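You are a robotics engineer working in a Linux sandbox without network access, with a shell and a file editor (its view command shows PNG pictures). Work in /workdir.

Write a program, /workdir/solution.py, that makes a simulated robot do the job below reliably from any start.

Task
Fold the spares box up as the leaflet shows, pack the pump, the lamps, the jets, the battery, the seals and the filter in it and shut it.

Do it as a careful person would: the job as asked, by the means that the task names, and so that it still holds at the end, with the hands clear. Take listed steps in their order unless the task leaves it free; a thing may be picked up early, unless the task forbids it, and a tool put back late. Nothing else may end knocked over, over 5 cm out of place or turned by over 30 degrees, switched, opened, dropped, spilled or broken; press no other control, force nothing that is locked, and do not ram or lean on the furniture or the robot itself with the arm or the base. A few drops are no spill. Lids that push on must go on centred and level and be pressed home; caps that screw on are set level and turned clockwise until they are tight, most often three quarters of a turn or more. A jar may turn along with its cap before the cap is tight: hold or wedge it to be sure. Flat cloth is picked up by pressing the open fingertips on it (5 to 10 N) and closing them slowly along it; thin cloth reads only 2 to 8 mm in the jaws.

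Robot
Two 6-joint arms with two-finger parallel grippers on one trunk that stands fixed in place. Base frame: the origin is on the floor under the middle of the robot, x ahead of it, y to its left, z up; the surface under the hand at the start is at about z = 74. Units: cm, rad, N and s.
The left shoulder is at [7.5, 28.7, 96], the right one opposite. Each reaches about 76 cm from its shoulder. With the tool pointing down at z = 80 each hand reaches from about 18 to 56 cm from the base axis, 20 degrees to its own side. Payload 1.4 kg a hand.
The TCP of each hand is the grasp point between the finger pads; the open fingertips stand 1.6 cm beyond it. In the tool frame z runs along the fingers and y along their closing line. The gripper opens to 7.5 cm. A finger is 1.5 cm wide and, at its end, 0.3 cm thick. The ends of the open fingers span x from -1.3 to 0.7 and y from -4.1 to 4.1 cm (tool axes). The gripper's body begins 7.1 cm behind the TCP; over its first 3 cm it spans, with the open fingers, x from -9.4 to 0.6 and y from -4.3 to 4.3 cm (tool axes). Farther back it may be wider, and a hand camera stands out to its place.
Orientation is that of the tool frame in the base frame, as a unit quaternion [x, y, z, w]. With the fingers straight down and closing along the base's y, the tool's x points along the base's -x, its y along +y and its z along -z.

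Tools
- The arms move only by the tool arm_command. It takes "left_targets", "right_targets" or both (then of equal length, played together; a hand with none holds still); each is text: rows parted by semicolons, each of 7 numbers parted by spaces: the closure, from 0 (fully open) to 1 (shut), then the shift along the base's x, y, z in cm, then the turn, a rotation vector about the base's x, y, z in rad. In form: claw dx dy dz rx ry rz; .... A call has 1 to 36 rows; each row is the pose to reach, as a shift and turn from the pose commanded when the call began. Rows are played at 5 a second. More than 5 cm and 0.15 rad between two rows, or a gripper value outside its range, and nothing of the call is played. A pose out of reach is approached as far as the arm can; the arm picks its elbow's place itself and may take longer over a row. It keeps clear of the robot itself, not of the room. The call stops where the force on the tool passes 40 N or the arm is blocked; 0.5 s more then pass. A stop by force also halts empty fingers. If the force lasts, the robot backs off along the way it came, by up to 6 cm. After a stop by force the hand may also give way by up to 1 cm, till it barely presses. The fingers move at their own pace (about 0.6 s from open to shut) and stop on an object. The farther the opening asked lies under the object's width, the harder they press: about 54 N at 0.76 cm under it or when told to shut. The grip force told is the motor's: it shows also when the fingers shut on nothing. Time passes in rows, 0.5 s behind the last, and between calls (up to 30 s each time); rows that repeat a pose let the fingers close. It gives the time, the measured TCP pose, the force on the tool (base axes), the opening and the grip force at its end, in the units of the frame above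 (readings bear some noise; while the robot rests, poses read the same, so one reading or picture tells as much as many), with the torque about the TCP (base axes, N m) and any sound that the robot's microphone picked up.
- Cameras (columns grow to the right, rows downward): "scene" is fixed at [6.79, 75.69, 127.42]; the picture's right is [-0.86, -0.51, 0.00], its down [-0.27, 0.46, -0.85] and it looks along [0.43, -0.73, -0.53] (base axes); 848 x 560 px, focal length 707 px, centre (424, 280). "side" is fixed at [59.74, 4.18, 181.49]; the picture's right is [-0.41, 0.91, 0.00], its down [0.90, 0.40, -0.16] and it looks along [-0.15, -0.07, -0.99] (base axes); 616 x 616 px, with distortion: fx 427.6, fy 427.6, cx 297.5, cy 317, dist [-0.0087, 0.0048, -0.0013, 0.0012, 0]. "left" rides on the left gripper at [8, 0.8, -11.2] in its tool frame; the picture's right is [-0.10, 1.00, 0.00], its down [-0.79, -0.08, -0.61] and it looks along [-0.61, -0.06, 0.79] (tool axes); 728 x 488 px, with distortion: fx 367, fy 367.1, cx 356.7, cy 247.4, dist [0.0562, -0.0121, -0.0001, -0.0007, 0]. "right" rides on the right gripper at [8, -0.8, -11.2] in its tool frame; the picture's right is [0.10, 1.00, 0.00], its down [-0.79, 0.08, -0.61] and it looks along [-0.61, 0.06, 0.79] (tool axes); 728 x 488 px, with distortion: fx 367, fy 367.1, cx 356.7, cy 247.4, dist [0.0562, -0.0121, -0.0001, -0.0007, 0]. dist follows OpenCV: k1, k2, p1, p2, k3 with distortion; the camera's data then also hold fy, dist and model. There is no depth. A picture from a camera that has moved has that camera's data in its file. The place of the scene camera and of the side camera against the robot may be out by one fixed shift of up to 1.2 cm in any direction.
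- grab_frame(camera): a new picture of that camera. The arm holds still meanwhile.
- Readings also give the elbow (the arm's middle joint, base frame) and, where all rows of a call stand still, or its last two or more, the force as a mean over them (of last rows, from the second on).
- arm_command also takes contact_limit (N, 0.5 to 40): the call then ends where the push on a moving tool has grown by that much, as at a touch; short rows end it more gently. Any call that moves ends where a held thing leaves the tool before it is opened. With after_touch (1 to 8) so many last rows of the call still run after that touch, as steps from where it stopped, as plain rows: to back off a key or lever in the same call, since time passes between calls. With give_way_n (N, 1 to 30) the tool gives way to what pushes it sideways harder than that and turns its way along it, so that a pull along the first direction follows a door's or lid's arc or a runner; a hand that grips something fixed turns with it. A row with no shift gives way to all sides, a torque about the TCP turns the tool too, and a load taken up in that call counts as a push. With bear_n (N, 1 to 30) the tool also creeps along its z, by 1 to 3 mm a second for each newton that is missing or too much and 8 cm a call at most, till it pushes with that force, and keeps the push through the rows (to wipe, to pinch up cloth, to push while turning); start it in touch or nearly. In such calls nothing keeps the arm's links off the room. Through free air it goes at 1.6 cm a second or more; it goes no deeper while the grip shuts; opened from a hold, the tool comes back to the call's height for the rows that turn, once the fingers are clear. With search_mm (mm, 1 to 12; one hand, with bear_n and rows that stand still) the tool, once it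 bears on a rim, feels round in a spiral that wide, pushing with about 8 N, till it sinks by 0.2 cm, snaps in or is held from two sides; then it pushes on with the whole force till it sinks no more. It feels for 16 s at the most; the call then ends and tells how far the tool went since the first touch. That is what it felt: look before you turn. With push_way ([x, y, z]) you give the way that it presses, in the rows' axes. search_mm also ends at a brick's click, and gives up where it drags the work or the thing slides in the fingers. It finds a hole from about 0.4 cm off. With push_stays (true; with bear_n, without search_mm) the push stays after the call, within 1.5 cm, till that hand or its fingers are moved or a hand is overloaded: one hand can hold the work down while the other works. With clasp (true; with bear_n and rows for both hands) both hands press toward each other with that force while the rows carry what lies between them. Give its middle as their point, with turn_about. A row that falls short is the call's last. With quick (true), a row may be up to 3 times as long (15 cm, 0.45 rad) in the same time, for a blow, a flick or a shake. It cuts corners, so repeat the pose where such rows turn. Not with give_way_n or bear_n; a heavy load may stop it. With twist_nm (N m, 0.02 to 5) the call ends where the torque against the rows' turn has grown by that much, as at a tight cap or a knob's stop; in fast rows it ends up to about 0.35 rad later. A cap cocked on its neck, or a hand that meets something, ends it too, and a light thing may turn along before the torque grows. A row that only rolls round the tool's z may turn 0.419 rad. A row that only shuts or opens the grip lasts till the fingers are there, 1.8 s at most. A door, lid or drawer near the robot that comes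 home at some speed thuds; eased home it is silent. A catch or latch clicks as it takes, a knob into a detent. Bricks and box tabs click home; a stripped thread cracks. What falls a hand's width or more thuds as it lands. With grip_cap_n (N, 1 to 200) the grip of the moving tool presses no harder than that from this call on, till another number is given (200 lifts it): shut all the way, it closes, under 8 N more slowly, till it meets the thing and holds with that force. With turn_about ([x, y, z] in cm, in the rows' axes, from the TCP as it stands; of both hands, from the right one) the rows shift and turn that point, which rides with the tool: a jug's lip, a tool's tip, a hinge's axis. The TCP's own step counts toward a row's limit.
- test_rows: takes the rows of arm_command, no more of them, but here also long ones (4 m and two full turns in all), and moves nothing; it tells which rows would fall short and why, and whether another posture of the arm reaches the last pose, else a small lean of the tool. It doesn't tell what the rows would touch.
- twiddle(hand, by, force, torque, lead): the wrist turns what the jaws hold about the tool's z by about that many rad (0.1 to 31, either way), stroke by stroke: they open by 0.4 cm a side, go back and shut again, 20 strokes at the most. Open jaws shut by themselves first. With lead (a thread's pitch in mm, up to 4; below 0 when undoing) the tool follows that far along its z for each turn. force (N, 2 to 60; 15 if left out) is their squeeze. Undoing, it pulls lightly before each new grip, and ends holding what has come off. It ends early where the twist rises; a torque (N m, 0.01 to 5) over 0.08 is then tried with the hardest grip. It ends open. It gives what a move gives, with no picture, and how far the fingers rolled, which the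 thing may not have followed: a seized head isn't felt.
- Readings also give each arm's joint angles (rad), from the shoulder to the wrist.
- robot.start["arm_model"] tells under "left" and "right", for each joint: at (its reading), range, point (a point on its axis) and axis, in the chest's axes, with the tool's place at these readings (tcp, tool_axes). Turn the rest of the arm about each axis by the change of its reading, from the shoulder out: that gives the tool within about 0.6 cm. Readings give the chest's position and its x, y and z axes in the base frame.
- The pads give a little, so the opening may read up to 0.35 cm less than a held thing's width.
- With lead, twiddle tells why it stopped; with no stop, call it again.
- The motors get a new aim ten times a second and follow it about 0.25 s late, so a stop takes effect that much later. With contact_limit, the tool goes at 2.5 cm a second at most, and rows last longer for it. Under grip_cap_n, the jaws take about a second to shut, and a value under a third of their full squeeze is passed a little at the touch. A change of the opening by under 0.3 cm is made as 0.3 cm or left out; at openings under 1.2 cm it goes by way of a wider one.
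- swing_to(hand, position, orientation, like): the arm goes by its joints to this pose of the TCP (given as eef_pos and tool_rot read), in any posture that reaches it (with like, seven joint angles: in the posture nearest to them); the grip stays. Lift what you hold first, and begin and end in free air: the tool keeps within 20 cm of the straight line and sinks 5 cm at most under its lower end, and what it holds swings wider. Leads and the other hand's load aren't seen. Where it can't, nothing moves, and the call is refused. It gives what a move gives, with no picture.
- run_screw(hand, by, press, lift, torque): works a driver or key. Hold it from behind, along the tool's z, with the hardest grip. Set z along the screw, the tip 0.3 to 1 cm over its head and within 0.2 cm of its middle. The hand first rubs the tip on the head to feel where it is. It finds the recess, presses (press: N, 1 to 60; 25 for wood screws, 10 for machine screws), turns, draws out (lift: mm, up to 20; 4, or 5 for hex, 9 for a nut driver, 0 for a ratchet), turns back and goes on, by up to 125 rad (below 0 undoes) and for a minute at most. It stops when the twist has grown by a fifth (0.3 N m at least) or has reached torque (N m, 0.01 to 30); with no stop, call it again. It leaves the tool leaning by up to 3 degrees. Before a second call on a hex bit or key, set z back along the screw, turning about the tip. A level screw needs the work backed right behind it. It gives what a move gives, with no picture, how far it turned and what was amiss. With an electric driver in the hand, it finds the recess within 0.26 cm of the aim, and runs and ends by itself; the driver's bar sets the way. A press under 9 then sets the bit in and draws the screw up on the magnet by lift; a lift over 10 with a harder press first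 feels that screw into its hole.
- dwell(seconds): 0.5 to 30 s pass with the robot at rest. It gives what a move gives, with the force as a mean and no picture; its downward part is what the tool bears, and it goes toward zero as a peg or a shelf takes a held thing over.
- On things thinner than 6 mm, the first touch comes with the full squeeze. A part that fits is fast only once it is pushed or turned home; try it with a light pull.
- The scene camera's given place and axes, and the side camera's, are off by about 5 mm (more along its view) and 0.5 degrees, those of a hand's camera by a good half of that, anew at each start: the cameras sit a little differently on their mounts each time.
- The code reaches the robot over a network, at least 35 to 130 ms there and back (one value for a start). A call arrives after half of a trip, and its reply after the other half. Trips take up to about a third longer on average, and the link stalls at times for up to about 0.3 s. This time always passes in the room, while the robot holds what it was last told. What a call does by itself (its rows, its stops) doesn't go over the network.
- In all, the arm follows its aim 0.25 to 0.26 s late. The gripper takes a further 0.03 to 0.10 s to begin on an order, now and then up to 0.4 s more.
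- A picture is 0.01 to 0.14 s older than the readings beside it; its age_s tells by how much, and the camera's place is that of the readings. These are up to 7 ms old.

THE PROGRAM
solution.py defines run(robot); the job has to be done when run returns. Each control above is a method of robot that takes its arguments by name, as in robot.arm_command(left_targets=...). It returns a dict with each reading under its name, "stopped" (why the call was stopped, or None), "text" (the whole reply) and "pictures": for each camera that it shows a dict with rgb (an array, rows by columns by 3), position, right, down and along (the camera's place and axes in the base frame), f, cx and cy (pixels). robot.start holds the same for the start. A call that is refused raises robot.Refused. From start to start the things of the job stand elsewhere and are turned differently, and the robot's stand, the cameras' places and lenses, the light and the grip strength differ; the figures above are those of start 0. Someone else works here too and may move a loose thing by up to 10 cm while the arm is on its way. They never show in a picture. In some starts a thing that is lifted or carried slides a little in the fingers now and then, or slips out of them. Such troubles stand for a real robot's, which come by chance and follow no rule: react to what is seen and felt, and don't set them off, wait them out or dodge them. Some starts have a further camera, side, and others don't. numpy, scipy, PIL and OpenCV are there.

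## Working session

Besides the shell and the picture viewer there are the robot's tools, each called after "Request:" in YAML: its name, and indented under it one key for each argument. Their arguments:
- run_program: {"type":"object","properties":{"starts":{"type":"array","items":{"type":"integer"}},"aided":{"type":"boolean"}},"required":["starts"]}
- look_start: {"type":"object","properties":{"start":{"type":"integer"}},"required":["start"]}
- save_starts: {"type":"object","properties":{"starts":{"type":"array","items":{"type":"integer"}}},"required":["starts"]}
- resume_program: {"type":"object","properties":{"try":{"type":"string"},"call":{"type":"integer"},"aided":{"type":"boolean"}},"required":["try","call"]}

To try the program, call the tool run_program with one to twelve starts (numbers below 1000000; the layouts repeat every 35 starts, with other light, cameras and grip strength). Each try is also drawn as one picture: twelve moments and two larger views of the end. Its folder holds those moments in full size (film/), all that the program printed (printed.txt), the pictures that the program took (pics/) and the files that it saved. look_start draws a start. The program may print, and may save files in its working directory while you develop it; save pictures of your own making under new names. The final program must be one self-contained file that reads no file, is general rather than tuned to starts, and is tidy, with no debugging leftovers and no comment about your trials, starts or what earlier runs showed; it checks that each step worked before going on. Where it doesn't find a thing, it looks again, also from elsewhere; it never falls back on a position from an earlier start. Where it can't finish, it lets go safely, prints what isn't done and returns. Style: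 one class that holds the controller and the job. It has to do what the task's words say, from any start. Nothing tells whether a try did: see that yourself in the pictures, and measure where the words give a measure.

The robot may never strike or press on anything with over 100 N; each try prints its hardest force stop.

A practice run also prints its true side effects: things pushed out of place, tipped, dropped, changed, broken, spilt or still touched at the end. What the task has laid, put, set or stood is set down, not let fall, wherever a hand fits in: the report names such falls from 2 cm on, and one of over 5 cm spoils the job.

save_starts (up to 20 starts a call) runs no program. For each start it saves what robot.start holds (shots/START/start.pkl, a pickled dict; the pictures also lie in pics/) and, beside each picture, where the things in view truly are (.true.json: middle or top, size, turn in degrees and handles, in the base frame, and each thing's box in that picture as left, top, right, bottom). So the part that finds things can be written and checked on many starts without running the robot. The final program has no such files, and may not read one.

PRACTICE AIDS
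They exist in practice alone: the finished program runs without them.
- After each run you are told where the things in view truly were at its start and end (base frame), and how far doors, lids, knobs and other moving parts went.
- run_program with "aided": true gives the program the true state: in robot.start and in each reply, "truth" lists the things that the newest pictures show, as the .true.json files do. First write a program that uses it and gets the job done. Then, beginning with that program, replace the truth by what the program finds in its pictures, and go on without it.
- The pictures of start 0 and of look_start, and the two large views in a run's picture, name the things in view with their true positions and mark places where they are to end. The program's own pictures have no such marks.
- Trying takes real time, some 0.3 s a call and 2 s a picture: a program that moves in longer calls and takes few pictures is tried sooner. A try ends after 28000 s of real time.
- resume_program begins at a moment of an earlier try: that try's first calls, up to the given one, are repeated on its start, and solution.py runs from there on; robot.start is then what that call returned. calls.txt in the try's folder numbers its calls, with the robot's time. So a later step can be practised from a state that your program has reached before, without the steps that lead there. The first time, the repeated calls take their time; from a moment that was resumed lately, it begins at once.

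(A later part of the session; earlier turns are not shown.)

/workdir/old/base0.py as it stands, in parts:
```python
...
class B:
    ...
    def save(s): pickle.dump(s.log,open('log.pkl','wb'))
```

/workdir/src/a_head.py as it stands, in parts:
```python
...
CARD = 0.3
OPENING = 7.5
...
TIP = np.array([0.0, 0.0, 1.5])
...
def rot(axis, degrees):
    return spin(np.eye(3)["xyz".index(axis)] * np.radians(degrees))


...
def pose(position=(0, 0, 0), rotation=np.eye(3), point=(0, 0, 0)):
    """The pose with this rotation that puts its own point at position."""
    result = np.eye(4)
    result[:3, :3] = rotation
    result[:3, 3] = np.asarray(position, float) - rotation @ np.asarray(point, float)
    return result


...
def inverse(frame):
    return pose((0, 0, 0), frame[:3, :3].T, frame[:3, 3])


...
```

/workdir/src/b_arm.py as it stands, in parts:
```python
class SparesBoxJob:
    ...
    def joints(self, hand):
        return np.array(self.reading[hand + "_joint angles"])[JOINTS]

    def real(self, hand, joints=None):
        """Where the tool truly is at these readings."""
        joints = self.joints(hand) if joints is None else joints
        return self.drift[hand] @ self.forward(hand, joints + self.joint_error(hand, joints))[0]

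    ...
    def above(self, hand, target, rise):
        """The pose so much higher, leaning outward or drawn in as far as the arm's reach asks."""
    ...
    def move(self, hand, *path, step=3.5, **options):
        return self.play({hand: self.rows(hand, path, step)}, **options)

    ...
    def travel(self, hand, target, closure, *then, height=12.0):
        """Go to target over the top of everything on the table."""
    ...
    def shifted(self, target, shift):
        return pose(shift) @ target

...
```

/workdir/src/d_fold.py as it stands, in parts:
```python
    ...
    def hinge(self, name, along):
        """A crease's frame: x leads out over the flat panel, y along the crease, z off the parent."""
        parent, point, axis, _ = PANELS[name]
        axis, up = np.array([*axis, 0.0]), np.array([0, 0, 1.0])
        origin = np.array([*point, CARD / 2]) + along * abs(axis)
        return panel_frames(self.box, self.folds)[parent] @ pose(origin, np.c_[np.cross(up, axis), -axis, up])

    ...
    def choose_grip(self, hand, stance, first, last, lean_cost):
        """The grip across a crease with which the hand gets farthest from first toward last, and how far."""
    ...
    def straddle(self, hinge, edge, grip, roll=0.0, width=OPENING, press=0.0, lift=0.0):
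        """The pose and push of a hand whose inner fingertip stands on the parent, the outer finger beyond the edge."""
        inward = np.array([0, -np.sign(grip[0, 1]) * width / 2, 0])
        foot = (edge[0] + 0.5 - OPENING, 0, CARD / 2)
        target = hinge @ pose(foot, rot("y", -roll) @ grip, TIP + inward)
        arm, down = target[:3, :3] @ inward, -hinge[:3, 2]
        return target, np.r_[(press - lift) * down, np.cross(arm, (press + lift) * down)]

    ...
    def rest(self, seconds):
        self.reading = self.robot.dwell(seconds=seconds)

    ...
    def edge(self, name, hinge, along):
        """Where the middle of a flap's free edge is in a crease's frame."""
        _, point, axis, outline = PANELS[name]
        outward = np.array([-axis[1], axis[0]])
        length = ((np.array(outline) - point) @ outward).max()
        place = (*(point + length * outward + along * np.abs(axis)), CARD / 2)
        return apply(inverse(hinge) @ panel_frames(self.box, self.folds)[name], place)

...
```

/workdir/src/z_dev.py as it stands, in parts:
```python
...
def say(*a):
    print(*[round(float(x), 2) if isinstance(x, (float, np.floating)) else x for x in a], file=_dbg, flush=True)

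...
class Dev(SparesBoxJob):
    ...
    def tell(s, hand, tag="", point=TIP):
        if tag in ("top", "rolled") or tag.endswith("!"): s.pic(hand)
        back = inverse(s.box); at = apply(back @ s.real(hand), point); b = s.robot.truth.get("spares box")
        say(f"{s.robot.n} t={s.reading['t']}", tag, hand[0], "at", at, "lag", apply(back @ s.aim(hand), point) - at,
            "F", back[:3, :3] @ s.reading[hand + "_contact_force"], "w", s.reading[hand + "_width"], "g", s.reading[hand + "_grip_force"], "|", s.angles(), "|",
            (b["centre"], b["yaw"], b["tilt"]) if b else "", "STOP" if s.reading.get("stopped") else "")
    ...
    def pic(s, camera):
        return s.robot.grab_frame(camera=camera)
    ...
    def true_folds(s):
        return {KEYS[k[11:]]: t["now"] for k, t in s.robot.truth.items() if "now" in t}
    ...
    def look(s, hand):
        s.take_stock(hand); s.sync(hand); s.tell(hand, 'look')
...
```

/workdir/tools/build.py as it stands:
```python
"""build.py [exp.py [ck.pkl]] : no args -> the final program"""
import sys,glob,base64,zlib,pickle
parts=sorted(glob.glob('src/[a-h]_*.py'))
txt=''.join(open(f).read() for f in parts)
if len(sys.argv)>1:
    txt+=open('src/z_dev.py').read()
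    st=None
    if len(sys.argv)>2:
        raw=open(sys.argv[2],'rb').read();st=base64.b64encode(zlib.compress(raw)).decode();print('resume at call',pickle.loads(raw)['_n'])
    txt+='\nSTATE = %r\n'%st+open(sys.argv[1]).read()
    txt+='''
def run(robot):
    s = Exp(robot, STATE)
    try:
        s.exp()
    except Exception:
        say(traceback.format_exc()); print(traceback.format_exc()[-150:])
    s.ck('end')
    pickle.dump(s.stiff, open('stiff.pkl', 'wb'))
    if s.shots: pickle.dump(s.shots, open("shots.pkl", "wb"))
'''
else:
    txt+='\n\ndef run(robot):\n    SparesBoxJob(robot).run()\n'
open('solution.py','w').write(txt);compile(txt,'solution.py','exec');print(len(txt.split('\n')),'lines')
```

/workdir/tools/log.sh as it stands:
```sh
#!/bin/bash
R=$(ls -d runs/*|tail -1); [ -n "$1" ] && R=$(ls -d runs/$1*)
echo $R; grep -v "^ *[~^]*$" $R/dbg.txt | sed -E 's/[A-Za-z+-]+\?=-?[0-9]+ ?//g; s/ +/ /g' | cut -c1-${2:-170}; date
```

```bash
cd /workdir && tools/log.sh
```

```text
runs/046_start10
253 t=371.9 look r at [-0.23 -7.75 11.55] lag [0.23 0.05 0.15] F [0.5 0.04 0.7 ] w 0.21 g 0.1 | top=86 in=93 fr=90 S+=89 S-=89 B+=-10 B-=-4 | ([39.0, -0.6, 74.2], -5.0, 0
['stopped', 'text', 't', 'left_eef_pos', 'left_tool_rot', 'left_contact_force', 'left_moment', 'left_width', 'left_grip_force', 'left_joint angles', 'left_elbow', 'right_
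259 t=381.6 look r at [-0.49 -7.31 8.07] lag [0.12 0.09 0.43] F [-0.59 -0.16 -1.1 ] w 4.5 g 0.2 | top=86 in=94 fr=90 S+=89 S-=89 B+=-10 B-=-4 | ([37.6, 1.6, 74.1], -6.0, 
261 t=386.4 hold r at [-6.16 -7.82 5.7 ] lag [0.13 0.27 0.25] F [-0.87 0.62 12.3 ] w 0.26 g 0.4 | top=86 in=94 fr=90 S+=89 S-=89 B+=-10 bk=-1 B-=-4 | ([37.6, 1.6, 74.2], 
ear plan -1 -9.5 152.0
 ! 262 left hand out of reach, approached as far as the arm can: row 13 (row 13: joint 4 at its end (1 is at the shoulder); short by 0.9 cm and 0.035 rad)
263 t=391.9 pinch l at [11.35 12.31 3.96] lag [-0.46 -0.04 -0.77] F [-0.09 -0.11 0.9 ] w 0.0 g 46.0 | top=86 in=94 fr=89 S+=89 S-=89 B+=-3 W+=1 | ([37.6, 1.6, 74.2], -6.0
266 t=401.4 top l at [7.43 4.17 3.27] lag [ 0.6 -0.31 -0.08] F [-0.59 -0.16 0.3 ] w 0.0 g 45.7 | top=86 in=94 fr=90 S+=89 S-=89 B+=152 W+=1 | ([37.6, 1.6, 74.2], -6.0, 0)
268 t=405.5 look l at [5.87 8.06 7.83] lag [-0.22 -0.28 0.37] F [-2.85 0.31 -1.5 ] w 3.8 g 0.1 | top=86 in=94 fr=90 S+=89 S-=89 B+=88 F+=90 | ([37.6, 1.6, 74.2], -6.0, 0)
272 t=412.4 hold r at [ 4.74 -9.37 4.16] lag [1.2 1.85 1.79] F [ 0.5 -0.95 1.7 ] w 0.26 g 0.0 | top=86 in=94 fr=90 S+=89 S-=89 B+=87 F+=90 | ([37.6, 1.6, 74.2], -6.0, 0) 
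ear plan 1 -3.8 152.0
274 t=417.9 pinch l at [-10.39 11.34 3.24] lag [-0.02 0.28 -0.04] F [-0.09 -0.11 -0.2 ] w 0.21 g 59.6 | top=86 in=94 fr=90 S-=89 B-=-4 F+=90 | ([37.6, 1.6, 74.2], -6.0, 0
277 t=427.4 top l at [-8.17 4.55 3.43] lag [-0.19 -0.07 -0.23] F [ 1.12 -0.19 1.2 ] w 0.21 g 60.5 | top=86 in=94 fr=90 S+=89 S-=90 B+=87 B-=142 | ([36.3, 0.4, 74.1], -15.
279 t=431.9 look l at [-5.96 8.14 8.09] lag [-0.25 0.21 0.11] F [ 1.09 -1.48 -1. ] w 3.72 g 0.0 | top=86 in=94 fr=90 S+=89 S-=90 B+=87 B-=82 | ([36.1, 0.4, 74.1], -14.0, 
== checkpoint ears call 282 t 438.1
283 t=438.1 look l at [-9.13 22.73 16.5 ] lag [-0.19 0.24 0. ] F [-0.02 -0.61 -1. ] w 3.72 g 0.1 | S-=90 B+=87 B-=82 W+=1 | ([38.3, 2.2, 74.1], -8.0, 0) 
pry 42.0 0.0
286 t=444.9 bite l at [10.75 22.32 0.06] lag [-1.02 0.17 -0.1 ] F [ 2.21 0.1 21.7 ] w 6.58 g 0.1 | S+=89 B+=87 W+=1 | ([38.3, 2.2, 74.2], -8.0, 0) 
288 t=448.4 rolled l at [ 9.37 22.32 1.71] lag [ 0.15 0.03 -0.21] F [-4.29 1.13 23. ] w 4.91 g 0.1 | B+=87 B-=82 | ([38.2, 2.2, 74.2], -7.0, 0) 
290 t=451.8 look l at [11.2 22.06 6.57] lag [0.23 0.26 0.58] F [-1.45 -0.48 -0.1 ] w 7.49 g 0.1 | S+=89 B+=87 B-=82 | ([38.2, 2.2, 74.2], -7.0, 0) 
pry 42.0 0.0
293 t=456.0 bite l at [10.75 22.38 0.06] lag [-1.02 0.12 -0.11] F [ 1.87 0.32 22.1 ] w 7.07 g 6.2 | S+=89 B+=87 | ([38.2, 2.2, 74.2], -7.0, 0) 
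295 t=459.4 rolled l at [ 9.55 22.21 1.82] lag [ 0.08 0.15 -0.23] F [-4.32 0.79 22.5 ] w 5.23 g 0.0 | B+=87 B-=81 W+=4 | ([38.2, 2.2, 74.2], -7.0, 0) 
297 t=462.9 look l at [10.88 22.26 6.88] lag [0.06 0.24 0.26] F [-2.92 -0.05 0. ] w 7.49 g 0.0 | S+=89 B+=87 B-=81 W+=4 | ([38.2, 2.2, 74.2], -7.0, 0) 
pry 42.0 0.0
300 t=467.2 bite l at [10.7 22.38 0.1 ] lag [-0.98 0.13 -0.15] F [-1. -0.02 20.9 ] w 6.76 g 7.2 | S+=89 B+=87 W+=4 | ([38.2, 2.2, 74.2], -7.0, 0) 
302 t=470.7 rolled l at [ 9.4 22.36 1.71] lag [ 0.13 0. -0.2 ] F [-1.37 -0.36 18.7 ] w 5.2 g 0.1 | B+=87 B-=81 W+=4 | ([38.1, 2.2, 74.2], -7.0, 0) 
304 t=474.1 look l at [10.8 22.3 6.93] lag [0.24 0.21 0.21] F [-0.96 -0.42 -2. ] w 7.49 g 0.0 | S+=89 B+=87 B-=81 W+=4 | ([38.1, 2.2, 74.2], -7.0, 0) 
pry 42.0 0.0
307 t=478.8 bite l at [10.65 22.45 0. ] lag [-0.93 0.06 -0.05] F [-0.43 0.25 22.7 ] w 6.68 g 4.9 | S+=89 B+=87 W+=4 | ([38.1, 2.2, 74.2], -7.0, 0) 
309 t=482.2 rolled l at [ 9.26 22.4 1.66] lag [ 0.25 -0.04 -0.18] F [-2.92 -0.05 21.1 ] w 5.12 g 0.0 | B+=87 B-=81 W+=6 W-=1 | ([38.1, 2.2, 74.2], -6.0, 0) 
311 t=485.7 look l at [10.94 22.07 6.94] lag [0.38 0.24 0.2 ] F [ 0.4 0.04 -0.6 ] w 7.49 g 0.1 | S+=89 B+=87 B-=81 W+=6 | ([38.1, 2.2, 74.2], -6.0, 0) 
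pry 42.0 0.0
314 t=490.4 bite l at [10.71 22.31 0.03] lag [-1. 0.2 -0.08] F [ 1.62 0.87 21.4 ] w 7.02 g 7.8 | S+=89 B+=87 W+=7 W-=1 | ([38.1, 2.2, 74.2], -6.0, 0) 
316 t=494.2 rolled l at [ 9.25 22.2 1.7 ] lag [ 0.3 0.18 -0.16] F [-0.9 -0.09 17.4 ] w 4.99 g 0.1 | B+=87 B-=81 W+=6 W-=1 | ([38.1, 2.2, 74.2], -6.0, 0) 
318 t=497.7 look l at [10.99 22.25 6.73] lag [-0.07 0.25 0.41] F [ 0.37 -0.67 -0.4 ] w 7.49 g 0.1 | S+=89 B+=87 B-=81 W+=6 | ([38.1, 2.2, 74.2], -6.0, 0) 
pry 42.0 0.0
321 t=501.9 bite l at [10.71 22.46 0.03] lag [-1. 0.05 -0.08] F [ 0.96 -0.51 22.5 ] w 6.81 g 11.8 | S+=89 B+=87 W+=7 W-=1 | ([38.1, 2.2, 74.2], -6.0, 0) 
323 t=505.3 rolled l at [ 9.45 22.35 1.83] lag [ 0.05 0.03 -0.33] F [-2.69 0.73 19.6 ] w 4.97 g 0.0 | S+=89 B+=87 B-=81 W+=5 W-=1 | ([38.0, 2.2, 74.2], -6.0, 0) 
325 t=508.8 look l at [10.88 22.53 6.75] lag [ 0.14 -0.02 0.39] F [-1.56 -0.46 -0.1 ] w 7.46 g 0.1 | S+=89 B+=87 B-=81 W+=5 | ([38.0, 2.2, 74.2], -6.0, 0) 
pry 42.0 0.0
328 t=513.5 bite l at [10.67 22.47 0.06] lag [-0.95 0.05 -0.11] F [ 1.71 0.98 22. ] w 6.73 g 11.3 | S+=89 B+=87 W+=9 W-=1 | ([38.0, 2.2, 74.2], -6.0, 0) 
330 t=516.9 rolled l at [ 9.44 22.57 1.68] lag [ 0.06 -0.19 -0.19] F [-1.53 0.25 19.4 ] w 4.97 g 0.1 | B+=87 B-=81 W+=5 W-=1 | ([38.0, 2.2, 74.2], -6.0, 0) 
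332 t=520.3 look l at [11.02 22.36 6.7 ] lag [-0.09 0.14 0.44] F [-2.81 -0.08 0.4 ] w 7.46 g 0.2 | S+=89 B+=87 B-=81 W+=5 | ([38.0, 2.2, 74.2], -6.0, 0) 
pry 42.0 0.0
335 t=525.2 bite l at [10.64 22.42 0.03] lag [-0.93 0.09 -0.08] F [-0.58 0.75 22. ] w 6.71 g 6.0 | S+=89 B+=87 W+=5 W-=1 | ([38.0, 2.2, 74.2], -6.0, 0) 
337 t=528.6 rolled l at [ 9.19 22.34 1.71] lag [ 0.3 0.04 -0.23] F [-4.25 0.27 21.5 ] w 4.94 g 0.0 | S+=89 B+=87 B-=81 W+=6 W-=1 | ([38.0, 2.2, 74.2], -6.0, 0) 
339 t=532.0 look l at [10.86 22.48 6.83] lag [0.07 0.02 0.31] F [-0.74 -0.68 -0.3 ] w 7.49 g 0.1 | S+=89 B+=87 B-=81 W+=6 | ([38.0, 2.2, 74.2], -6.0, 0) 
pry 42.0 0.0
342 t=536.7 bite l at [10.63 22.49 0.04] lag [-0.92 0.02 -0.09] F [-1.95 0.4 22.1 ] w 6.71 g 5.7 | S+=89 B+=87 W+=6 W-=1 | ([38.0, 2.2, 74.2], -6.0, 0) 
344 t=540.2 rolled l at [ 9.2 22.34 1.68] lag [ 0.28 0.03 -0.2 ] F [-2.35 1.37 20.4 ] w 4.94 g 0.0 | S+=89 B+=87 B-=81 W+=7 W-=1 | ([37.9, 2.2, 74.2], -5.0, 0) 
346 t=543.6 look l at [11.2 22.33 6.91] lag [ 0.21 -0.01 0.23] F [-0.71 0.14 -1.3 ] w 7.49 g 0.0 | S+=89 B+=87 B-=81 W+=7 | ([37.9, 2.2, 74.2], -5.0, 0) 
pry 42.0 0.0
349 t=548.3 bite l at [10.82 22.31 0.09] lag [-1.13 0.22 -0.14] F [ 2.52 1.01 21.8 ] w 6.92 g 9.3 | S+=89 B+=87 W+=8 W-=1 | ([38.0, 2.2, 74.2], -5.0, 0) 
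351 t=551.7 rolled l at [ 9.55 22.25 1.66] lag [-0.05 0.14 -0.16] F [-2.09 0.93 19.2 ] w 4.94 g 0.0 | S+=89 B+=87 B-=81 W+=10 W-=1 | ([37.9, 2.2, 74.2], -5.0, 0) 
353 t=555.2 look l at [10.65 22.39 6.76] lag [0.26 0.11 0.37] F [-3.22 0.13 -0.6 ] w 7.49 g 0.0 | S+=89 B+=87 B-=81 W+=10 | ([37.9, 2.2, 74.2], -5.0, 0) 
pry 42.0 0.0
356 t=560.0 bite l at [10.57 22.3 0.07] lag [-0.9 0.22 -0.14] F [ 0.15 0.61 22.4 ] w 6.68 g 5.7 | S+=89 B+=87 W+=10 W-=1 | ([37.9, 2.2, 74.2], -5.0, 0) 
 ! stopped 357 stopped in row 14 (left hand): the arm was blocked (hand on something outside); the commanded pose is now the measured one
358 t=563.8 rolled l at [10.97 22.08 3.18] lag [0. 0. 0.] F [ 0.64 -0.45 -0.7 ] w 4.89 g 0.0 | S+=89 B+=87 W+=10 W-=1 flap=1 | ([37.7, 2.2, 74.2], -4.0, 0) STOP
360 t=567.5 look l at [ 9.54 22.42 5.24] lag [0. 0. 0.] F [-1.88 1.18 -0.3 ] w 7.49 g 0.0 | B+=87 B-=81 W+=10 W-=1 flap=1 | ([37.7, 2.2, 74.2], -4.0, 0) 
pry 42.0 0.0
363 t=572.3 bite l at [10.88 22.79 0.1 ] lag [-1.22 -0.25 -0.15] F [-0.16 -0.61 20.6 ] w 6.29 g 6.9 | S+=89 B+=87 W+=11 W-=1 flap=1 | ([37.7, 2.2, 74.2], -4.0, 0) 
 ! stopped 364 stopped in row 14 (left hand): the arm was blocked (hand on something outside); the commanded pose is now the measured one
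365 t=576.3 rolled l at [11.16 22.4 3.24] lag [0. 0. 0.] F [ 0.27 0.42 -1.4 ] w 4.71 g 0.0 | S+=89 B+=87 B-=81 W+=11 W-=1 flap=1 | ([37.6, 2.2, 74.2], -4.0, 0) STOP
Traceback (most recent call last):
 File "solution.py", line 1035, in run
 s.exp()
 File "solution.py", line 1029, in exp
 s.raise_flap(h,('wing',side),22.5,87,156);s.ck('wing%d'%side)
 File "solution.py", line 818, in raise_flap
 raise Unfinished(f"the {name} doesn't stay up")
<run_path>.Unfinished: the ('wing', 1) doesn't stay up
== checkpoint end call 366 t 580.0
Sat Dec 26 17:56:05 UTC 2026
```

```bash
cd /workdir && cat > exp/x18.py <<'E'
class Exp(Dev):
    def exp(s):
        self=s;hand='left';s.look(hand)
        name=('wing',1);hinge=s.hinge(name,22.5);edge=s.edge(name,hinge,22.5)
        def at(*stance):
            return self.straddle(hinge, edge, grip, *stance)
        grip, roll = self.choose_grip(hand, lambda grip, a: self.straddle(hinge, edge, grip, a)[0], -2.3, 42, 0.6)
        start = at(-2.3)[0]
        self.travel(hand, self.shifted(start, (0, 0, 2 + edge[2])), 0)
        self.move(hand, self.shifted(start, (0, 0, -0.6)), at(-2.3, OPENING, 19, -4), step=1.2);s.tell(hand,'land!');say(s.joints(hand))
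        self.move(hand, 0.6, at(-2.3, 7.0, 19, -4), step=1, grip_cap_n=8)
        self.tell(hand, 'bite!')
        length, width = np.hypot(edge[0], edge[2]), self.reading[hand + "_width"]
        for a in (-2.3,0,3,6,9,12,16):
            width-=0.3*(a in(-2.3,6,12))
            self.move(hand,1-width/OPENING,at(a,width,21,3*(a>0)),grip_cap_n=200);s.tell(hand,'a%d!'%a)
            R=inverse(hinge)@s.real(hand);say('    roll',np.degrees(np.arcsin(R[0,2])),'M',s.reading[hand+'_moment'])
        self.move(hand, 0, at(12, OPENING, 10), at(0)[0], self.above(hand, start, 7))
E
python3 tools/build.py exp/x18.py runs/046_start10/ck_ears.pkl
```

```text
resume at call 282
1038 lines
```

Request:
resume_program:
  try: "runs/046_start10"
  call: 282
  aided: true

```text
start 10: the program ran to its end; ended at 456 s after 21 calls; force stops 0; side effects: none; picture: runs/047_start10/film.png
truly, at the start (base frame, cm): spares box middle [34.9, 1.3, 74.1], turned -9.0 degrees; pump middle [64.8, 42.1, 75.0], turned -92.0 degrees; spares box inside top [34.9, 1.5, 74.3], turned -9.0 degrees; lamps middle [21.8, 36.0, 74.8], turned 100.0 degrees; jets middle [48.6, 41.2, 74.9], turned -56.0 degrees; battery middle [47.7, -23.5, 75.0], turned -49.0 degrees; seals middle [22.6, -26.4, 74.8], turned 124.0 degrees; filter middle [32.2, -39.1, 75.0], turned -131.0 degrees; spares box left back ear middle [23.9, 13.9, 74.1], turned to 0.0 degrees (shut 90.0, open 0.0); spares box back wall middle [36.5, 12.0, 74.1], turned to -0.0 degrees (shut 90.0, open 0.0); spares box left lid wing middle [26.5, 24.3, 74.1], turned to 0.0 degrees (shut 90.0, open 0.0); spares box lid middle [38.1, 22.2, 74.1], turned to 0.0 degrees (shut 90.0, open 0.0); spares box left side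 middle [22.2, 3.3, 74.1], turned to 0.0 degrees (shut 90.0, open 0.0); spares box lid flap middle [39.6, 32.0, 74.1], turned to 0.0 degrees (shut 90.0, open 0.0); spares box right back ear middle [49.2, 10.0, 74.1], turned to 0.0 degrees (shut 90.0, open 0.0); spares box right lid wing middle [49.7, 20.8, 74.1], turned to 0.0 degrees (shut 90.0, open 0.0)
truly, at the end (base frame, cm): spares box middle [38.2, 2.2, 74.2], turned -7.0 degrees; pump middle [64.8, 42.1, 75.0], turned -92.0 degrees; spares box inside top [38.3, 2.4, 74.3], turned -7.0 degrees; lamps middle [21.8, 36.0, 74.8], turned 100.0 degrees; jets middle [48.6, 41.2, 74.9], turned -56.0 degrees; battery middle [48.1, -23.8, 75.0], turned -53.0 degrees; seals middle [22.6, -26.4, 74.8], turned 124.0 degrees; filter middle [32.2, -39.1, 75.0], turned -131.0 degrees; spares box right lid wing middle [52.6, 22.0, 74.2], turned to 0.4 degrees (shut 90.0, open 0.0); spares box lid middle [40.9, 23.2, 74.1], turned to 0.1 degrees (shut 90.0, open 0.0); spares box right back ear middle [46.4, 9.2, 76.8], turned to 86.9 degrees (shut 90.0, open 0.0); spares box lid flap middle [42.2, 32.9, 74.2], turned to 0.2 degrees (shut 90.0, open 0.0); spares box back wall middle [39.6, 13.0, 74.2], turned to -0.1 degrees (shut 90.0, open 0.0); leaflet middle [69.5, 13.9, 87.3], turned -94.0 degrees; spares box right side middle [48.3, 0.9, 76.8], turned to 89.2 degrees (shut 90.0, open 0.0); spares box left back ear middle [32.1, 11.3, 76.8], turned to 81.5 degrees (shut 90.0, open 0.0)
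truly, parts that move: spares box left back ear turns from 90 (shut) to 0 (open) degrees: 0 at the start, -3.8 to 142.3 on the way, 81.5 at the end; spares box back wall turns from 90 (shut) to 0 (open) degrees: -0 at the start, -0.7 to 0.1 on the way, -0.1 at the end; spares box left lid wing turns from 90 (shut) to 0 (open) degrees: 0 at the start, 0 to 0.4 on the way, 0.4 at the end; spares box lid turns from 90 (shut) to 0 (open) degrees: 0 at the start, 0 to 0.1 on the way, 0.1 at the end; spares box left side turns from 90 (shut) to 0 (open) degrees: 0 at the start, 0 to 90.5 on the way, 90.5 at the end; spares box lid flap turns from 90 (shut) to 0 (open) degrees: 0 at the start, 0 to 0.2 on the way, 0.2 at the end; spares box right back ear turns from 90 (shut) to 0 (open) degrees: 0 at the start, -9.5 to 151.9 on the way, 86.9 at the end; spares box right lid wing turns from 90 (shut) to 0 (open) degrees: 0 at the start, 0 to 9.8 on the way, 0.4 at the end
```

```bash
cd /workdir && tools/log.sh; cat > tools/crops.py <<'E'
"""crops.py run cam x0 y0 x1 y1 cols zoom [first last]"""
import sys,glob
from PIL import Image,ImageDraw
R=sorted(glob.glob('/workdir/runs/%s*'%sys.argv[1]))[-1];box=tuple(map(int,sys.argv[3:7]));cols=int(sys.argv[7]);z=float(sys.argv[8])
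F=sorted(glob.glob(R+'/pics/*_%s.png'%sys.argv[2]))
if len(sys.argv)>9:F=F[int(sys.argv[9]):int(sys.argv[10])]
w,h=int((box[2]-box[0])*z),int((box[3]-box[1])*z)
M=Image.new('RGB',(w*cols,h*((len(F)+cols-1)//cols)))
for i,f in enumerate(F):
    im=Image.open(f).convert('RGB').crop(box).resize((w,h),Image.LANCZOS);ImageDraw.Draw(im).text((3,3),f.split('/')[-1],fill='yellow');M.paste(im,(i%cols*w,i//cols*h))
M.save('/workdir/tmp/m.png');print(len(F))
E
python3 tools/crops.py 047 left 220 130 500 280 3 1.8 -9 1000
```

```text
runs/047_start10
283 t=438.1 look l at [-9.13 22.73 16.5 ] lag [-0.19 0.24 0. ] F [-0.02 -0.61 -1. ] w 3.72 g 0.1 | B-=82 B+=87 S-=90 W+=1 | ([38.3, 2.2, 74.1], -8.0, 0) 
286 t=444.1 land! l at [11.21 22.26 0.12] lag [-1.19 0.24 -0.17] F [ 1. 0.04 21.6 ] w 7.49 g 0.0 | B+=87 W+=1 S+=89 | ([38.3, 2.2, 74.2], -8.0, 0) 
[0.07 1.03 1.19 0.94 1.59 1.48]
288 t=445.4 bite! l at [10.69 22.32 0.06] lag [-0.96 0.17 -0.11] F [-0.48 -0.17 22.4 ] w 6.45 g 9.4 | B+=87 S+=89 | ([38.3, 2.2, 74.2], -8.0, 0) 
290 t=447.2 a-2! l at [10.66 22.42 0.14] lag [-0.87 0.08 -0.07] F [ 1. 0.04 20.4 ] w 6.42 g 17.2 | B+=87 W+=2 S+=89 | ([38.3, 2.2, 74.2], -8.0, 0) 
 roll -1.62 M [0.07, 0.65, -0.03]
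292 t=448.0 a0! l at [10.65 22.55 0.26] lag [-1.01 -0.06 -0.12] F [ 1.75 -0.97 20.5 ] w 6.4 g 16.0 | B+=87 W+=5 S+=89 | ([38.3, 2.2, 74.2], -7.0, 0) 
 roll 0.8 M [0.11, 0.73, -0.15]
294 t=449.1 a3! l at [10.73 22.47 0.55] lag [-0.76 0.02 -0.18] F [ 1.13 0.56 17.9 ] w 6.37 g 14.4 | B+=87 W+=10 S+=89 | ([38.3, 2.2, 74.2], -7.0, 0) 
 roll 4.03 M [0.09, 0.72, -0.06]
296 t=450.4 a6! l at [10.82 22.4 0.73] lag [-1.11 0.08 -0.25] F [ 0.03 0.51 18.4 ] w 5.85 g 0.0 | B+=87 S+=89 | ([38.2, 2.2, 74.2], -7.0, 0) 
 roll 7.65 M [0.07, 0.55, 0.01]
298 t=451.2 a9! l at [10.77 22.34 0.9 ] lag [-1.16 0.13 -0.32] F [ 1.59 -0.59 16.3 ] w 5.85 g 0.0 | B+=87 S+=89 | ([38.2, 2.2, 74.2], -7.0, 0) 
 roll 10.35 M [0.07, 0.5, 0.07]
300 t=452.6 a12! l at [10.54 22.46 0.94] lag [-1.18 -0.01 -0.29] F [ 1.33 0.59 15.8 ] w 5.51 g 0.0 | B+=87 S+=89 | ([38.2, 2.2, 74.2], -7.0, 0) 
 roll 13.05 M [0.08, 0.44, 0.01]
302 t=453.4 a16! l at [10.45 22.36 1.1 ] lag [-1.22 0.07 -0.33] F [ 0.97 -0.47 15.8 ] w 5.51 g 0.1 | B+=87 S+=89 | ([38.2, 2.2, 74.2], -7.0, 0) 
 roll 16.83 M [0.06, 0.4, 0.0]
== checkpoint end call 303 t 456.0
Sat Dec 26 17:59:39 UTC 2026
9
```

View /workdir/tmp/m.png

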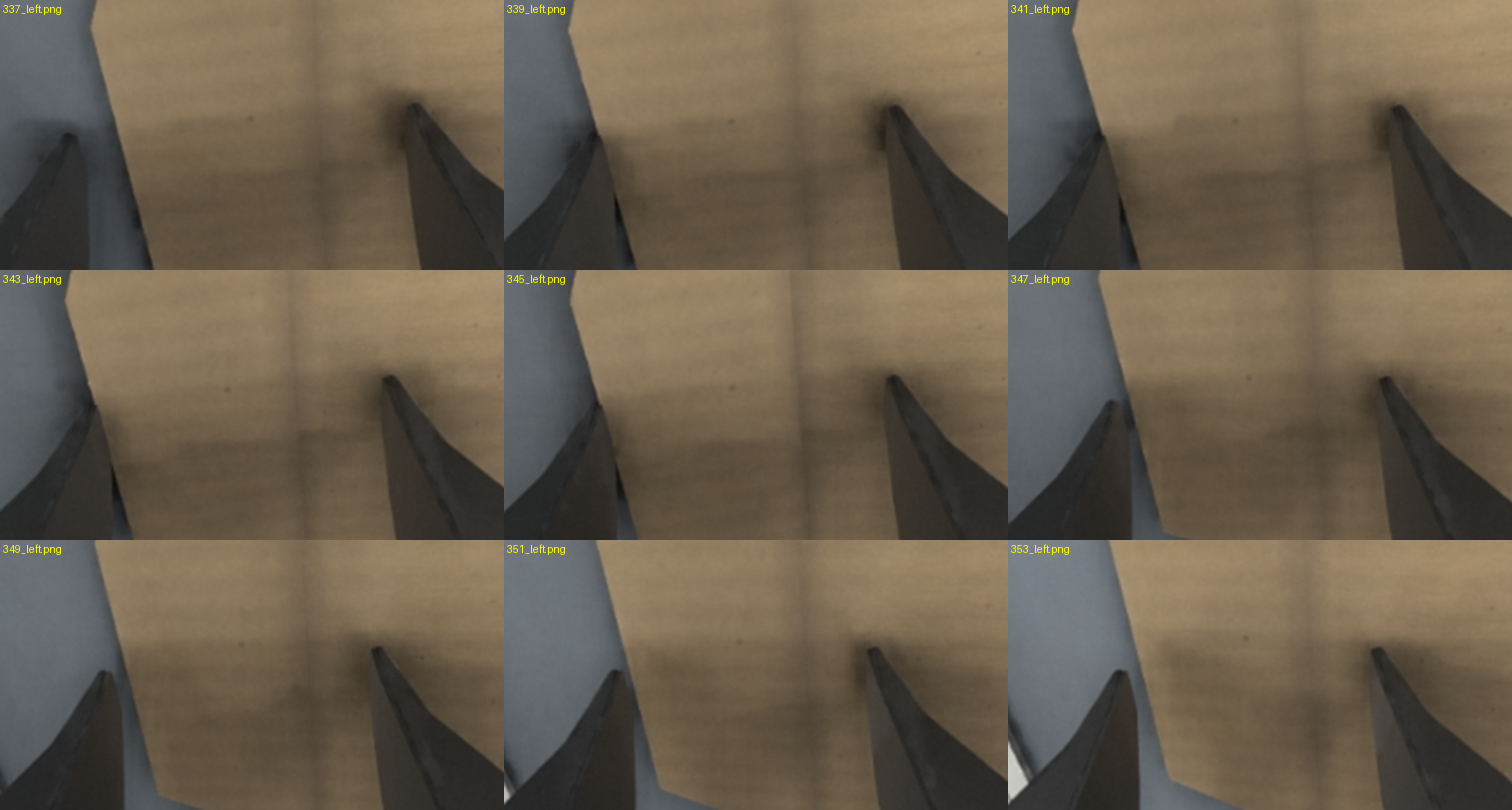

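```bash
cd /workdir && cat > exp/x18.py <<'E'
class Exp(Dev):
    def trial(s,name,along,cap,P):
        self=s;hand='left';s.look(hand)
        hinge=s.hinge(name,along);edge=s.edge(name,hinge,along)
        def at(*stance):
            return self.straddle(hinge, edge, grip, *stance)
        grip, roll = self.choose_grip(hand, lambda grip, a: self.straddle(hinge, edge, grip, a)[0], -2.3, 42, 0.6)
        start = at(-2.3)[0];say('TRIAL',name,cap,P,roll,np.degrees(np.arccos(-grip[2,2])))
        self.travel(hand, self.shifted(start, (0, 0, 2 + edge[2])), 0)
        self.move(hand, self.shifted(start, (0, 0, -0.6)), at(-2.3, OPENING, 19, -6), step=1.2)
        self.move(hand, 1, at(-2.3, 7.0, 19, -6), step=1, grip_cap_n=cap);s.rest(1)
        self.tell(hand, 'bite!')
        for a in (0,4,8,12,17,23,30,38):
            width=self.reading[hand + "_width"]
            self.move(hand,at(a,width,P,3*(a>0)),step=1);s.pic(hand)
            R=inverse(hinge)@s.real(hand);say('    roll %.1f'%np.degrees(np.arcsin(R[0,2])),'w',self.reading[hand + "_width"],'g',self.reading[hand + "_grip_force"],'th %.1f'%s.true_folds()[name],'Fz',s.reading[hand+'_contact_force'][2])
            if self.reading[hand + "_width"]<4: break
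        self.move(hand, 0, at(12, OPENING, 10), at(0)[0], self.above(hand, start, 7))
    def exp(s):
        for name,along,cap,P in ((('wing',1),22.5,11,20),('flap',0,8,18),(('wing',-1),22.5,14,22)):
            for k in range(2): s.trial(name,along,cap,P)
E
python3 tools/build.py exp/x18.py runs/046_start10/ck_ears.pkl
```

```text
resume at call 282
1041 lines
```

Request:
resume_program:
  try: "runs/046_start10"
  call: 282
  aided: true

```text
start 10: the program ran to its end; ended at 543 s after 102 calls; force stops 1, the hardest at 40 N; side effects: none; picture: runs/048_start10/film.png
truly, at the start (base frame, cm): spares box middle [34.9, 1.3, 74.1], turned -9.0 degrees; pump middle [64.8, 42.1, 75.0], turned -92.0 degrees; spares box inside top [34.9, 1.5, 74.3], turned -9.0 degrees; lamps middle [21.8, 36.0, 74.8], turned 100.0 degrees; jets middle [48.6, 41.2, 74.9], turned -56.0 degrees; battery middle [47.7, -23.5, 75.0], turned -49.0 degrees; seals middle [22.6, -26.4, 74.8], turned 124.0 degrees; filter middle [32.2, -39.1, 75.0], turned -131.0 degrees; spares box left back ear middle [23.9, 13.9, 74.1], turned to 0.0 degrees (shut 90.0, open 0.0); spares box back wall middle [36.5, 12.0, 74.1], turned to -0.0 degrees (shut 90.0, open 0.0); spares box left lid wing middle [26.5, 24.3, 74.1], turned to 0.0 degrees (shut 90.0, open 0.0); spares box lid middle [38.1, 22.2, 74.1], turned to 0.0 degrees (shut 90.0, open 0.0); spares box left side middle [22.2, 3.3, 74.1], turned to 0.0 degrees (shut 90.0, open 0.0); spares box lid flap middle [39.6, 32.0, 74.1], turned to 0.0 degrees (shut 90.0, open 0.0); spares box right back ear middle [49.2, 10.0, 74.1], turned to 0.0 degrees (shut 90.0, open 0.0); spares box right lid wing middle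 [49.7, 20.8, 74.1], turned to 0.0 degrees (shut 90.0, open 0.0)
truly, at the end (base frame, cm): spares box middle [38.6, 2.6, 74.2], turned -8.0 degrees; pump middle [64.8, 42.1, 75.0], turned -92.0 degrees; spares box inside top [38.6, 2.8, 74.3], turned -8.0 degrees; lamps middle [21.8, 36.0, 74.8], turned 100.0 degrees; jets middle [48.6, 41.2, 74.9], turned -56.0 degrees; battery middle [48.1, -23.8, 75.0], turned -53.0 degrees; seals middle [22.6, -26.4, 74.8], turned 124.0 degrees; filter middle [32.2, -39.1, 75.0], turned -131.0 degrees; spares box left lid wing middle [30.1, 25.5, 74.9], turned to 21.8 degrees (shut 90.0, open 0.0); spares box lid middle [41.6, 23.5, 74.1], turned to 0.1 degrees (shut 90.0, open 0.0); spares box left back ear middle [32.6, 11.8, 76.8], turned to 81.0 degrees (shut 90.0, open 0.0); spares box lid flap middle [42.9, 33.3, 74.2], turned to 0.4 degrees (shut 90.0, open 0.0); spares box back wall middle [40.1, 13.3, 74.2], turned to -0.1 degrees (shut 90.0, open 0.0); spares box left side middle [28.6, 4.0, 76.8], turned to 90.4 degrees (shut 90.0, open 0.0); spares box right back ear middle [46.9, 9.5, 76.8], turned to 86.5 degrees (shut 90.0, open 0.0); spares box right lid wing middle [53.2, 22.2, 74.2], turned to 1.2 degrees (shut 90.0, open 0.0)
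truly, parts that move: spares box left back ear turns from 90 (shut) to 0 (open) degrees: 0 at the start, 0 to 81.5 on the way, 81 at the end; spares box back wall turns from 90 (shut) to 0 (open) degrees: -0 at the start, -0.1 to -0 on the way, -0.1 at the end; spares box left lid wing turns from 90 (shut) to 0 (open) degrees: 0 at the start, 0 to 52.6 on the way, 21.8 at the end; spares box lid turns from 90 (shut) to 0 (open) degrees: 0 at the start, 0 to 0.1 on the way, 0.1 at the end; spares box left side turns from 90 (shut) to 0 (open) degrees: 0 at the start, 0 to 90.5 on the way, 90.4 at the end; spares box lid flap turns from 90 (shut) to 0 (open) degrees: 0 at the start, 0 to 13.4 on the way, 0.4 at the end; spares box right back ear turns from 90 (shut) to 0 (open) degrees: 0 at the start, 0 to 86.9 on the way, 86.5 at the end; spares box right lid wing turns from 90 (shut) to 0 (open) degrees: 0 at the start, 0 to 11.2 on the way, 1.2 at the end
```

```bash
cd /workdir && tools/log.sh "" 110
```

```text
runs/048_start10
283 t=438.1 look l at [-9.13 22.73 16.5 ] lag [-0.19 0.24 0. ] F [-0.02 -0.61 -1. ] w 3.72 g 0.1 | B-=82 B+=87
TRIAL ('wing', 1) 11 20 42.0 0.0
288 t=446.8 bite! l at [10.61 22.42 0.01] lag [-1.56 0.07 -0.17] F [ 2.38 0.33 24.7 ] w 6.45 g 10.1 | B+=87 W+
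 roll 0.5 w 6.42 g 8.7 th 5.4 Fz 19.4
 roll 4.6 w 6.4 g 7.0 th 11.2 Fz 17.5
 roll 7.7 w 5.02 g 0.1 th 0.5 Fz 17.6
 roll 10.5 w 2.81 g 0.2 th 0.5 Fz 18.2
298 t=455.0 look l at [10.79 22.34 6.69] lag [0.15 0.16 0.46] F [-0.31 0.06 -0.5 ] w 7.49 g 0.1 | B-=82 B+=87 
TRIAL ('wing', 1) 11 20 42.0 0.0
303 t=461.3 bite! l at [10.65 22.55 0.06] lag [-1.59 -0.07 -0.24] F [ 1.25 0.47 24.4 ] w 6.68 g 9.0 | B+=87 W+
 roll 0.0 w 6.68 g 8.5 th 4.6 Fz 19.5
 roll 3.1 w 4.45 g 0.0 th 1.2 Fz 17.3
 roll 7.6 w 2.91 g 0.0 th 1.2 Fz 17.2
311 t=468.8 look l at [10.98 22.23 6.45] lag [0.25 0.06 0.68] F [-1.18 -1.05 -0.8 ] w 7.49 g 0.1 | B-=82 B+=87
TRIAL flap 8 18 42.0 0.0
316 t=478.5 bite! l at [ 0.04 29.89 0.19] lag [-0.61 -0.24 -0.1 ] F [ 1.33 -0.14 24.9 ] w 7.28 g 6.5 | B-=81 B
 roll 0.1 w 6.99 g 9.1 th 1.5 Fz 18.9
 roll 4.1 w 6.97 g 8.2 th 8.0 Fz 16.4
 roll 7.7 w 6.94 g 5.7 th 13.4 Fz 19.3
 roll 10.7 w 4.65 g 0.0 th 0.2 Fz 13.4
 roll 16.0 w 2.73 g 0.1 th 0.2 Fz 14.9
328 t=487.3 look l at [-0.28 29.36 7.16] lag [-0.2 0.29 -0.04] F [ 0.99 -0.57 -0.7 ] w 7.46 g 0.0 | B-=81 B+=8
TRIAL flap 8 18 42.0 0.0
333 t=493.2 bite! l at [-0. 29.79 0.18] lag [-0.58 -0.16 -0.05] F [ 0.34 0.45 24.9 ] w 7.28 g 8.7 | B-=81 B+=8
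 roll -0.3 w 7.28 g 7.0 th 1.1 Fz 17.9
 roll 3.7 w 7.23 g 5.5 th 7.9 Fz 15.6
 roll 6.6 w 4.47 g 1.0 th 0.2 Fz 14.7
 roll 10.7 w 2.63 g 0.1 th 0.2 Fz 9.7
343 t=501.9 look l at [-0.05 29.21 6.87] lag [-0.01 0.43 0.28] F [ 1.41 -0.01 -0.4 ] w 7.49 g 0.1 | B-=81 B+=8
TRIAL ('wing', -1) 14 22 42.0 0.0
 ! stopped 345 stopped in row 4 (left hand): the force on the tool passed its limit at 40 N (the readings are 
348 t=511.0 bite! l at [-11.58 22.21 0.08] lag [-1.62 0.65 -0.21] F [-2.89 -1.71 28.6 ] w 6.53 g 16.2 | W-=1 B
 roll 1.2 w 6.53 g 15.7 th 4.0 Fz 25.4
 roll 5.1 w 6.5 g 13.0 th 10.7 Fz 23.9
 roll 9.0 w 6.45 g 10.9 th 16.6 Fz 20.4
 roll 13.3 w 6.24 g 9.4 th 22.6 Fz 19.3
 roll 17.8 w 4.24 g 0.0 th 8.8 Fz 18.6
 roll 23.9 w 2.47 g 0.1 th 8.8 Fz 17.3
362 t=521.8 look l at [-11.14 22.51 6.95] lag [0.18 0.08 0.2 ] F [-0. -0.71 -0.8 ] w 7.49 g 0.1 | W-=9 B-=81 B
TRIAL ('wing', -1) 14 22 42.0 0.0
367 t=528.2 bite! l at [-11.41 22.41 0.09] lag [-1.74 0.45 -0.23] F [-1.86 -1.16 26. ] w 6.86 g 14.7 | W-=9 B-
 roll 1.0 w 6.84 g 12.5 th 12.2 Fz 23.4
 roll 4.7 w 6.79 g 9.2 th 18.5 Fz 22.4
 roll 8.4 w 6.71 g 13.7 th 24.9 Fz 21.3
 roll 12.2 w 6.6 g 8.5 th 31.3 Fz 22.0
 roll 18.3 w 4.94 g 6.0 th 31.7 Fz 17.4
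 roll 27.1 w 4.16 g 10.7 th 36.5 Fz 18.4
 roll 34.7 w 4.16 g 9.9 th 44.1 Fz 17.3
 roll 42.7 w 4.11 g 15.6 th 52.6 Fz 17.5
== checkpoint end call 384 t 542.6
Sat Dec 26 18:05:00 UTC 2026
```

```bash
cd /workdir && cat > exp/x18.py <<'E'
class Exp(Dev):
    def straddle(self, hinge, foot, grip, roll, width, press=0.0, lift=0.0):
        inward = np.array([0, -np.sign(grip[0, 1]) * width / 2, 0])
        target = hinge @ pose((-foot, 0, CARD / 2), rot("y", -roll) @ grip, TIP + inward)
        arm, down = target[:3, :3] @ inward, -hinge[:3, 2]
        return target, np.r_[(press - lift) * down, np.cross(arm, (press + lift) * down)]
    def trial(s,name,along,cap,P,foot,free):
        self=s;hand='left';s.look(hand)
        hinge=s.hinge(name,along);edge=s.edge(name,hinge,along)
        def at(*stance):
            return self.straddle(hinge, foot, grip, *stance)
        W=foot+edge[0]+0.7
        grip, roll = self.choose_grip(hand, lambda grip, a: self.straddle(hinge, foot, grip, a,W)[0], -3.3, 46, 0.6)
        start = at(-3.3,W)[0];say('TRIAL',name,cap,P,roll,np.degrees(np.arccos(-grip[2,2])))
        self.travel(hand, self.shifted(start, (0, 0, 2 + edge[2])), 1-W/OPENING)
        self.move(hand, self.shifted(start, (0, 0, -0.6)), at(-3.3, W, 17, -6), step=1.2)
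        self.move(hand, 1, at(-3.3, W-0.7, 17, -6), step=1, grip_cap_n=cap);s.rest(1)
        self.tell(hand, 'bite!')
        o={}
        if free: s.closure[hand]=1-(self.reading[hand + "_width"]-cap/71)/OPENING;o={'grip_cap_n':200}
        for a in (0,5,10,16,22,30,38,46):
            width=self.reading[hand + "_width"]
            self.move(hand,at(a,width,P,3*(a>0)),step=1,**o);s.pic(hand)
            R=inverse(hinge)@s.real(hand);say('    roll %.1f'%np.degrees(np.arcsin(R[0,2])),'w',self.reading[hand + "_width"],'g',self.reading[hand + "_grip_force"],'th %.1f'%s.true_folds()[name],'Fz',s.reading[hand+'_contact_force'][2])
            if self.reading[hand + "_grip_force"]<2: break
        self.move(hand, 0, at(12, W, 10), at(0,W)[0], self.above(hand, start, 7))
    def exp(s):
        for name,along,cap,P,foot,free in ((('wing',1),22.5,14,22,0.8,0),('flap',0,14,22,0.5,0),(('wing',-1),22.5,14,22,0.7,1)):
            for k in range(2): s.trial(name,along,cap,P,foot,free)
E
python3 tools/build.py exp/x18.py runs/046_start10/ck_ears.pkl
```

```text
resume at call 282
1049 lines
```

Request:
resume_program:
  try: "runs/046_start10"
  call: 282
  aided: true

```text
start 10: the program ran to its end; ended at 556 s after 122 calls; force stops 0; side effects: none; picture: runs/049_start10/film.png
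truly, at the start (base frame, cm): spares box middle [34.9, 1.3, 74.1], turned -9.0 degrees; pump middle [64.8, 42.1, 75.0], turned -92.0 degrees; spares box inside top [34.9, 1.5, 74.3], turned -9.0 degrees; lamps middle [21.8, 36.0, 74.8], turned 100.0 degrees; jets middle [48.6, 41.2, 74.9], turned -56.0 degrees; battery middle [47.7, -23.5, 75.0], turned -49.0 degrees; seals middle [22.6, -26.4, 74.8], turned 124.0 degrees; filter middle [32.2, -39.1, 75.0], turned -131.0 degrees; spares box left back ear middle [23.9, 13.9, 74.1], turned to 0.0 degrees (shut 90.0, open 0.0); spares box back wall middle [36.5, 12.0, 74.1], turned to -0.0 degrees (shut 90.0, open 0.0); spares box left lid wing middle [26.5, 24.3, 74.1], turned to 0.0 degrees (shut 90.0, open 0.0); spares box lid middle [38.1, 22.2, 74.1], turned to 0.0 degrees (shut 90.0, open 0.0); spares box left side middle [22.2, 3.3, 74.1], turned to 0.0 degrees (shut 90.0, open 0.0); spares box lid flap middle [39.6, 32.0, 74.1], turned to 0.0 degrees (shut 90.0, open 0.0); spares box right back ear middle [49.2, 10.0, 74.1], turned to 0.0 degrees (shut 90.0, open 0.0); spares box right lid wing middle [49.7, 20.8, 74.1], turned to 0.0 degrees (shut 90.0, open 0.0)
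truly, at the end (base frame, cm): spares box middle [38.5, 2.3, 74.2], turned -8.0 degrees; pump middle [64.8, 42.1, 75.0], turned -92.0 degrees; spares box inside top [38.6, 2.5, 74.3], turned -8.0 degrees; lamps middle [21.8, 36.0, 74.8], turned 100.0 degrees; jets middle [48.6, 41.2, 74.9], turned -56.0 degrees; battery middle [48.1, -23.8, 75.0], turned -53.0 degrees; seals middle [22.6, -26.4, 74.8], turned 124.0 degrees; filter middle [32.2, -39.1, 75.0], turned -131.0 degrees; spares box left lid wing middle [29.8, 25.2, 74.5], turned to 10.6 degrees (shut 90.0, open 0.0); spares box lid middle [41.4, 23.3, 74.1], turned to 0.0 degrees (shut 90.0, open 0.0); spares box lid flap middle [42.7, 32.7, 75.4], turned to 33.1 degrees (shut 90.0, open 0.0); spares box left back ear middle [32.5, 11.5, 76.8], turned to 81.3 degrees (shut 90.0, open 0.0); spares box back wall middle [40.0, 13.1, 74.2], turned to -0.1 degrees (shut 90.0, open 0.0); spares box left side middle [28.5, 3.7, 76.8], turned to 90.4 degrees (shut 90.0, open 0.0); spares box right lid wing middle [52.8, 22.1, 75.1], turned to 26.9 degrees (shut 90.0, open 0.0); spares box right back ear middle [46.8, 9.3, 76.8], turned to 86.7 degrees (shut 90.0, open 0.0)
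truly, parts that move: spares box left back ear turns from 90 (shut) to 0 (open) degrees: 0 at the start, 0 to 81.5 on the way, 81.3 at the end; spares box back wall turns from 90 (shut) to 0 (open) degrees: -0 at the start, -0.1 to -0 on the way, -0.1 at the end; spares box left lid wing turns from 90 (shut) to 0 (open) degrees: 0 at the start, 0 to 29.6 on the way, 10.6 at the end; spares box lid turns from 90 (shut) to 0 (open) degrees: 0 at the start, -0.1 to 0.1 on the way, 0 at the end; spares box left side turns from 90 (shut) to 0 (open) degrees: 0 at the start, 0 to 90.5 on the way, 90.4 at the end; spares box lid flap turns from 90 (shut) to 0 (open) degrees: 0 at the start, 0 to 71.8 on the way, 33.1 at the end; spares box right back ear turns from 90 (shut) to 0 (open) degrees: 0 at the start, 0 to 86.9 on the way, 86.7 at the end; spares box right lid wing turns from 90 (shut) to 0 (open) degrees: 0 at the start, 0 to 51.1 on the way, 26.9 at the end
```

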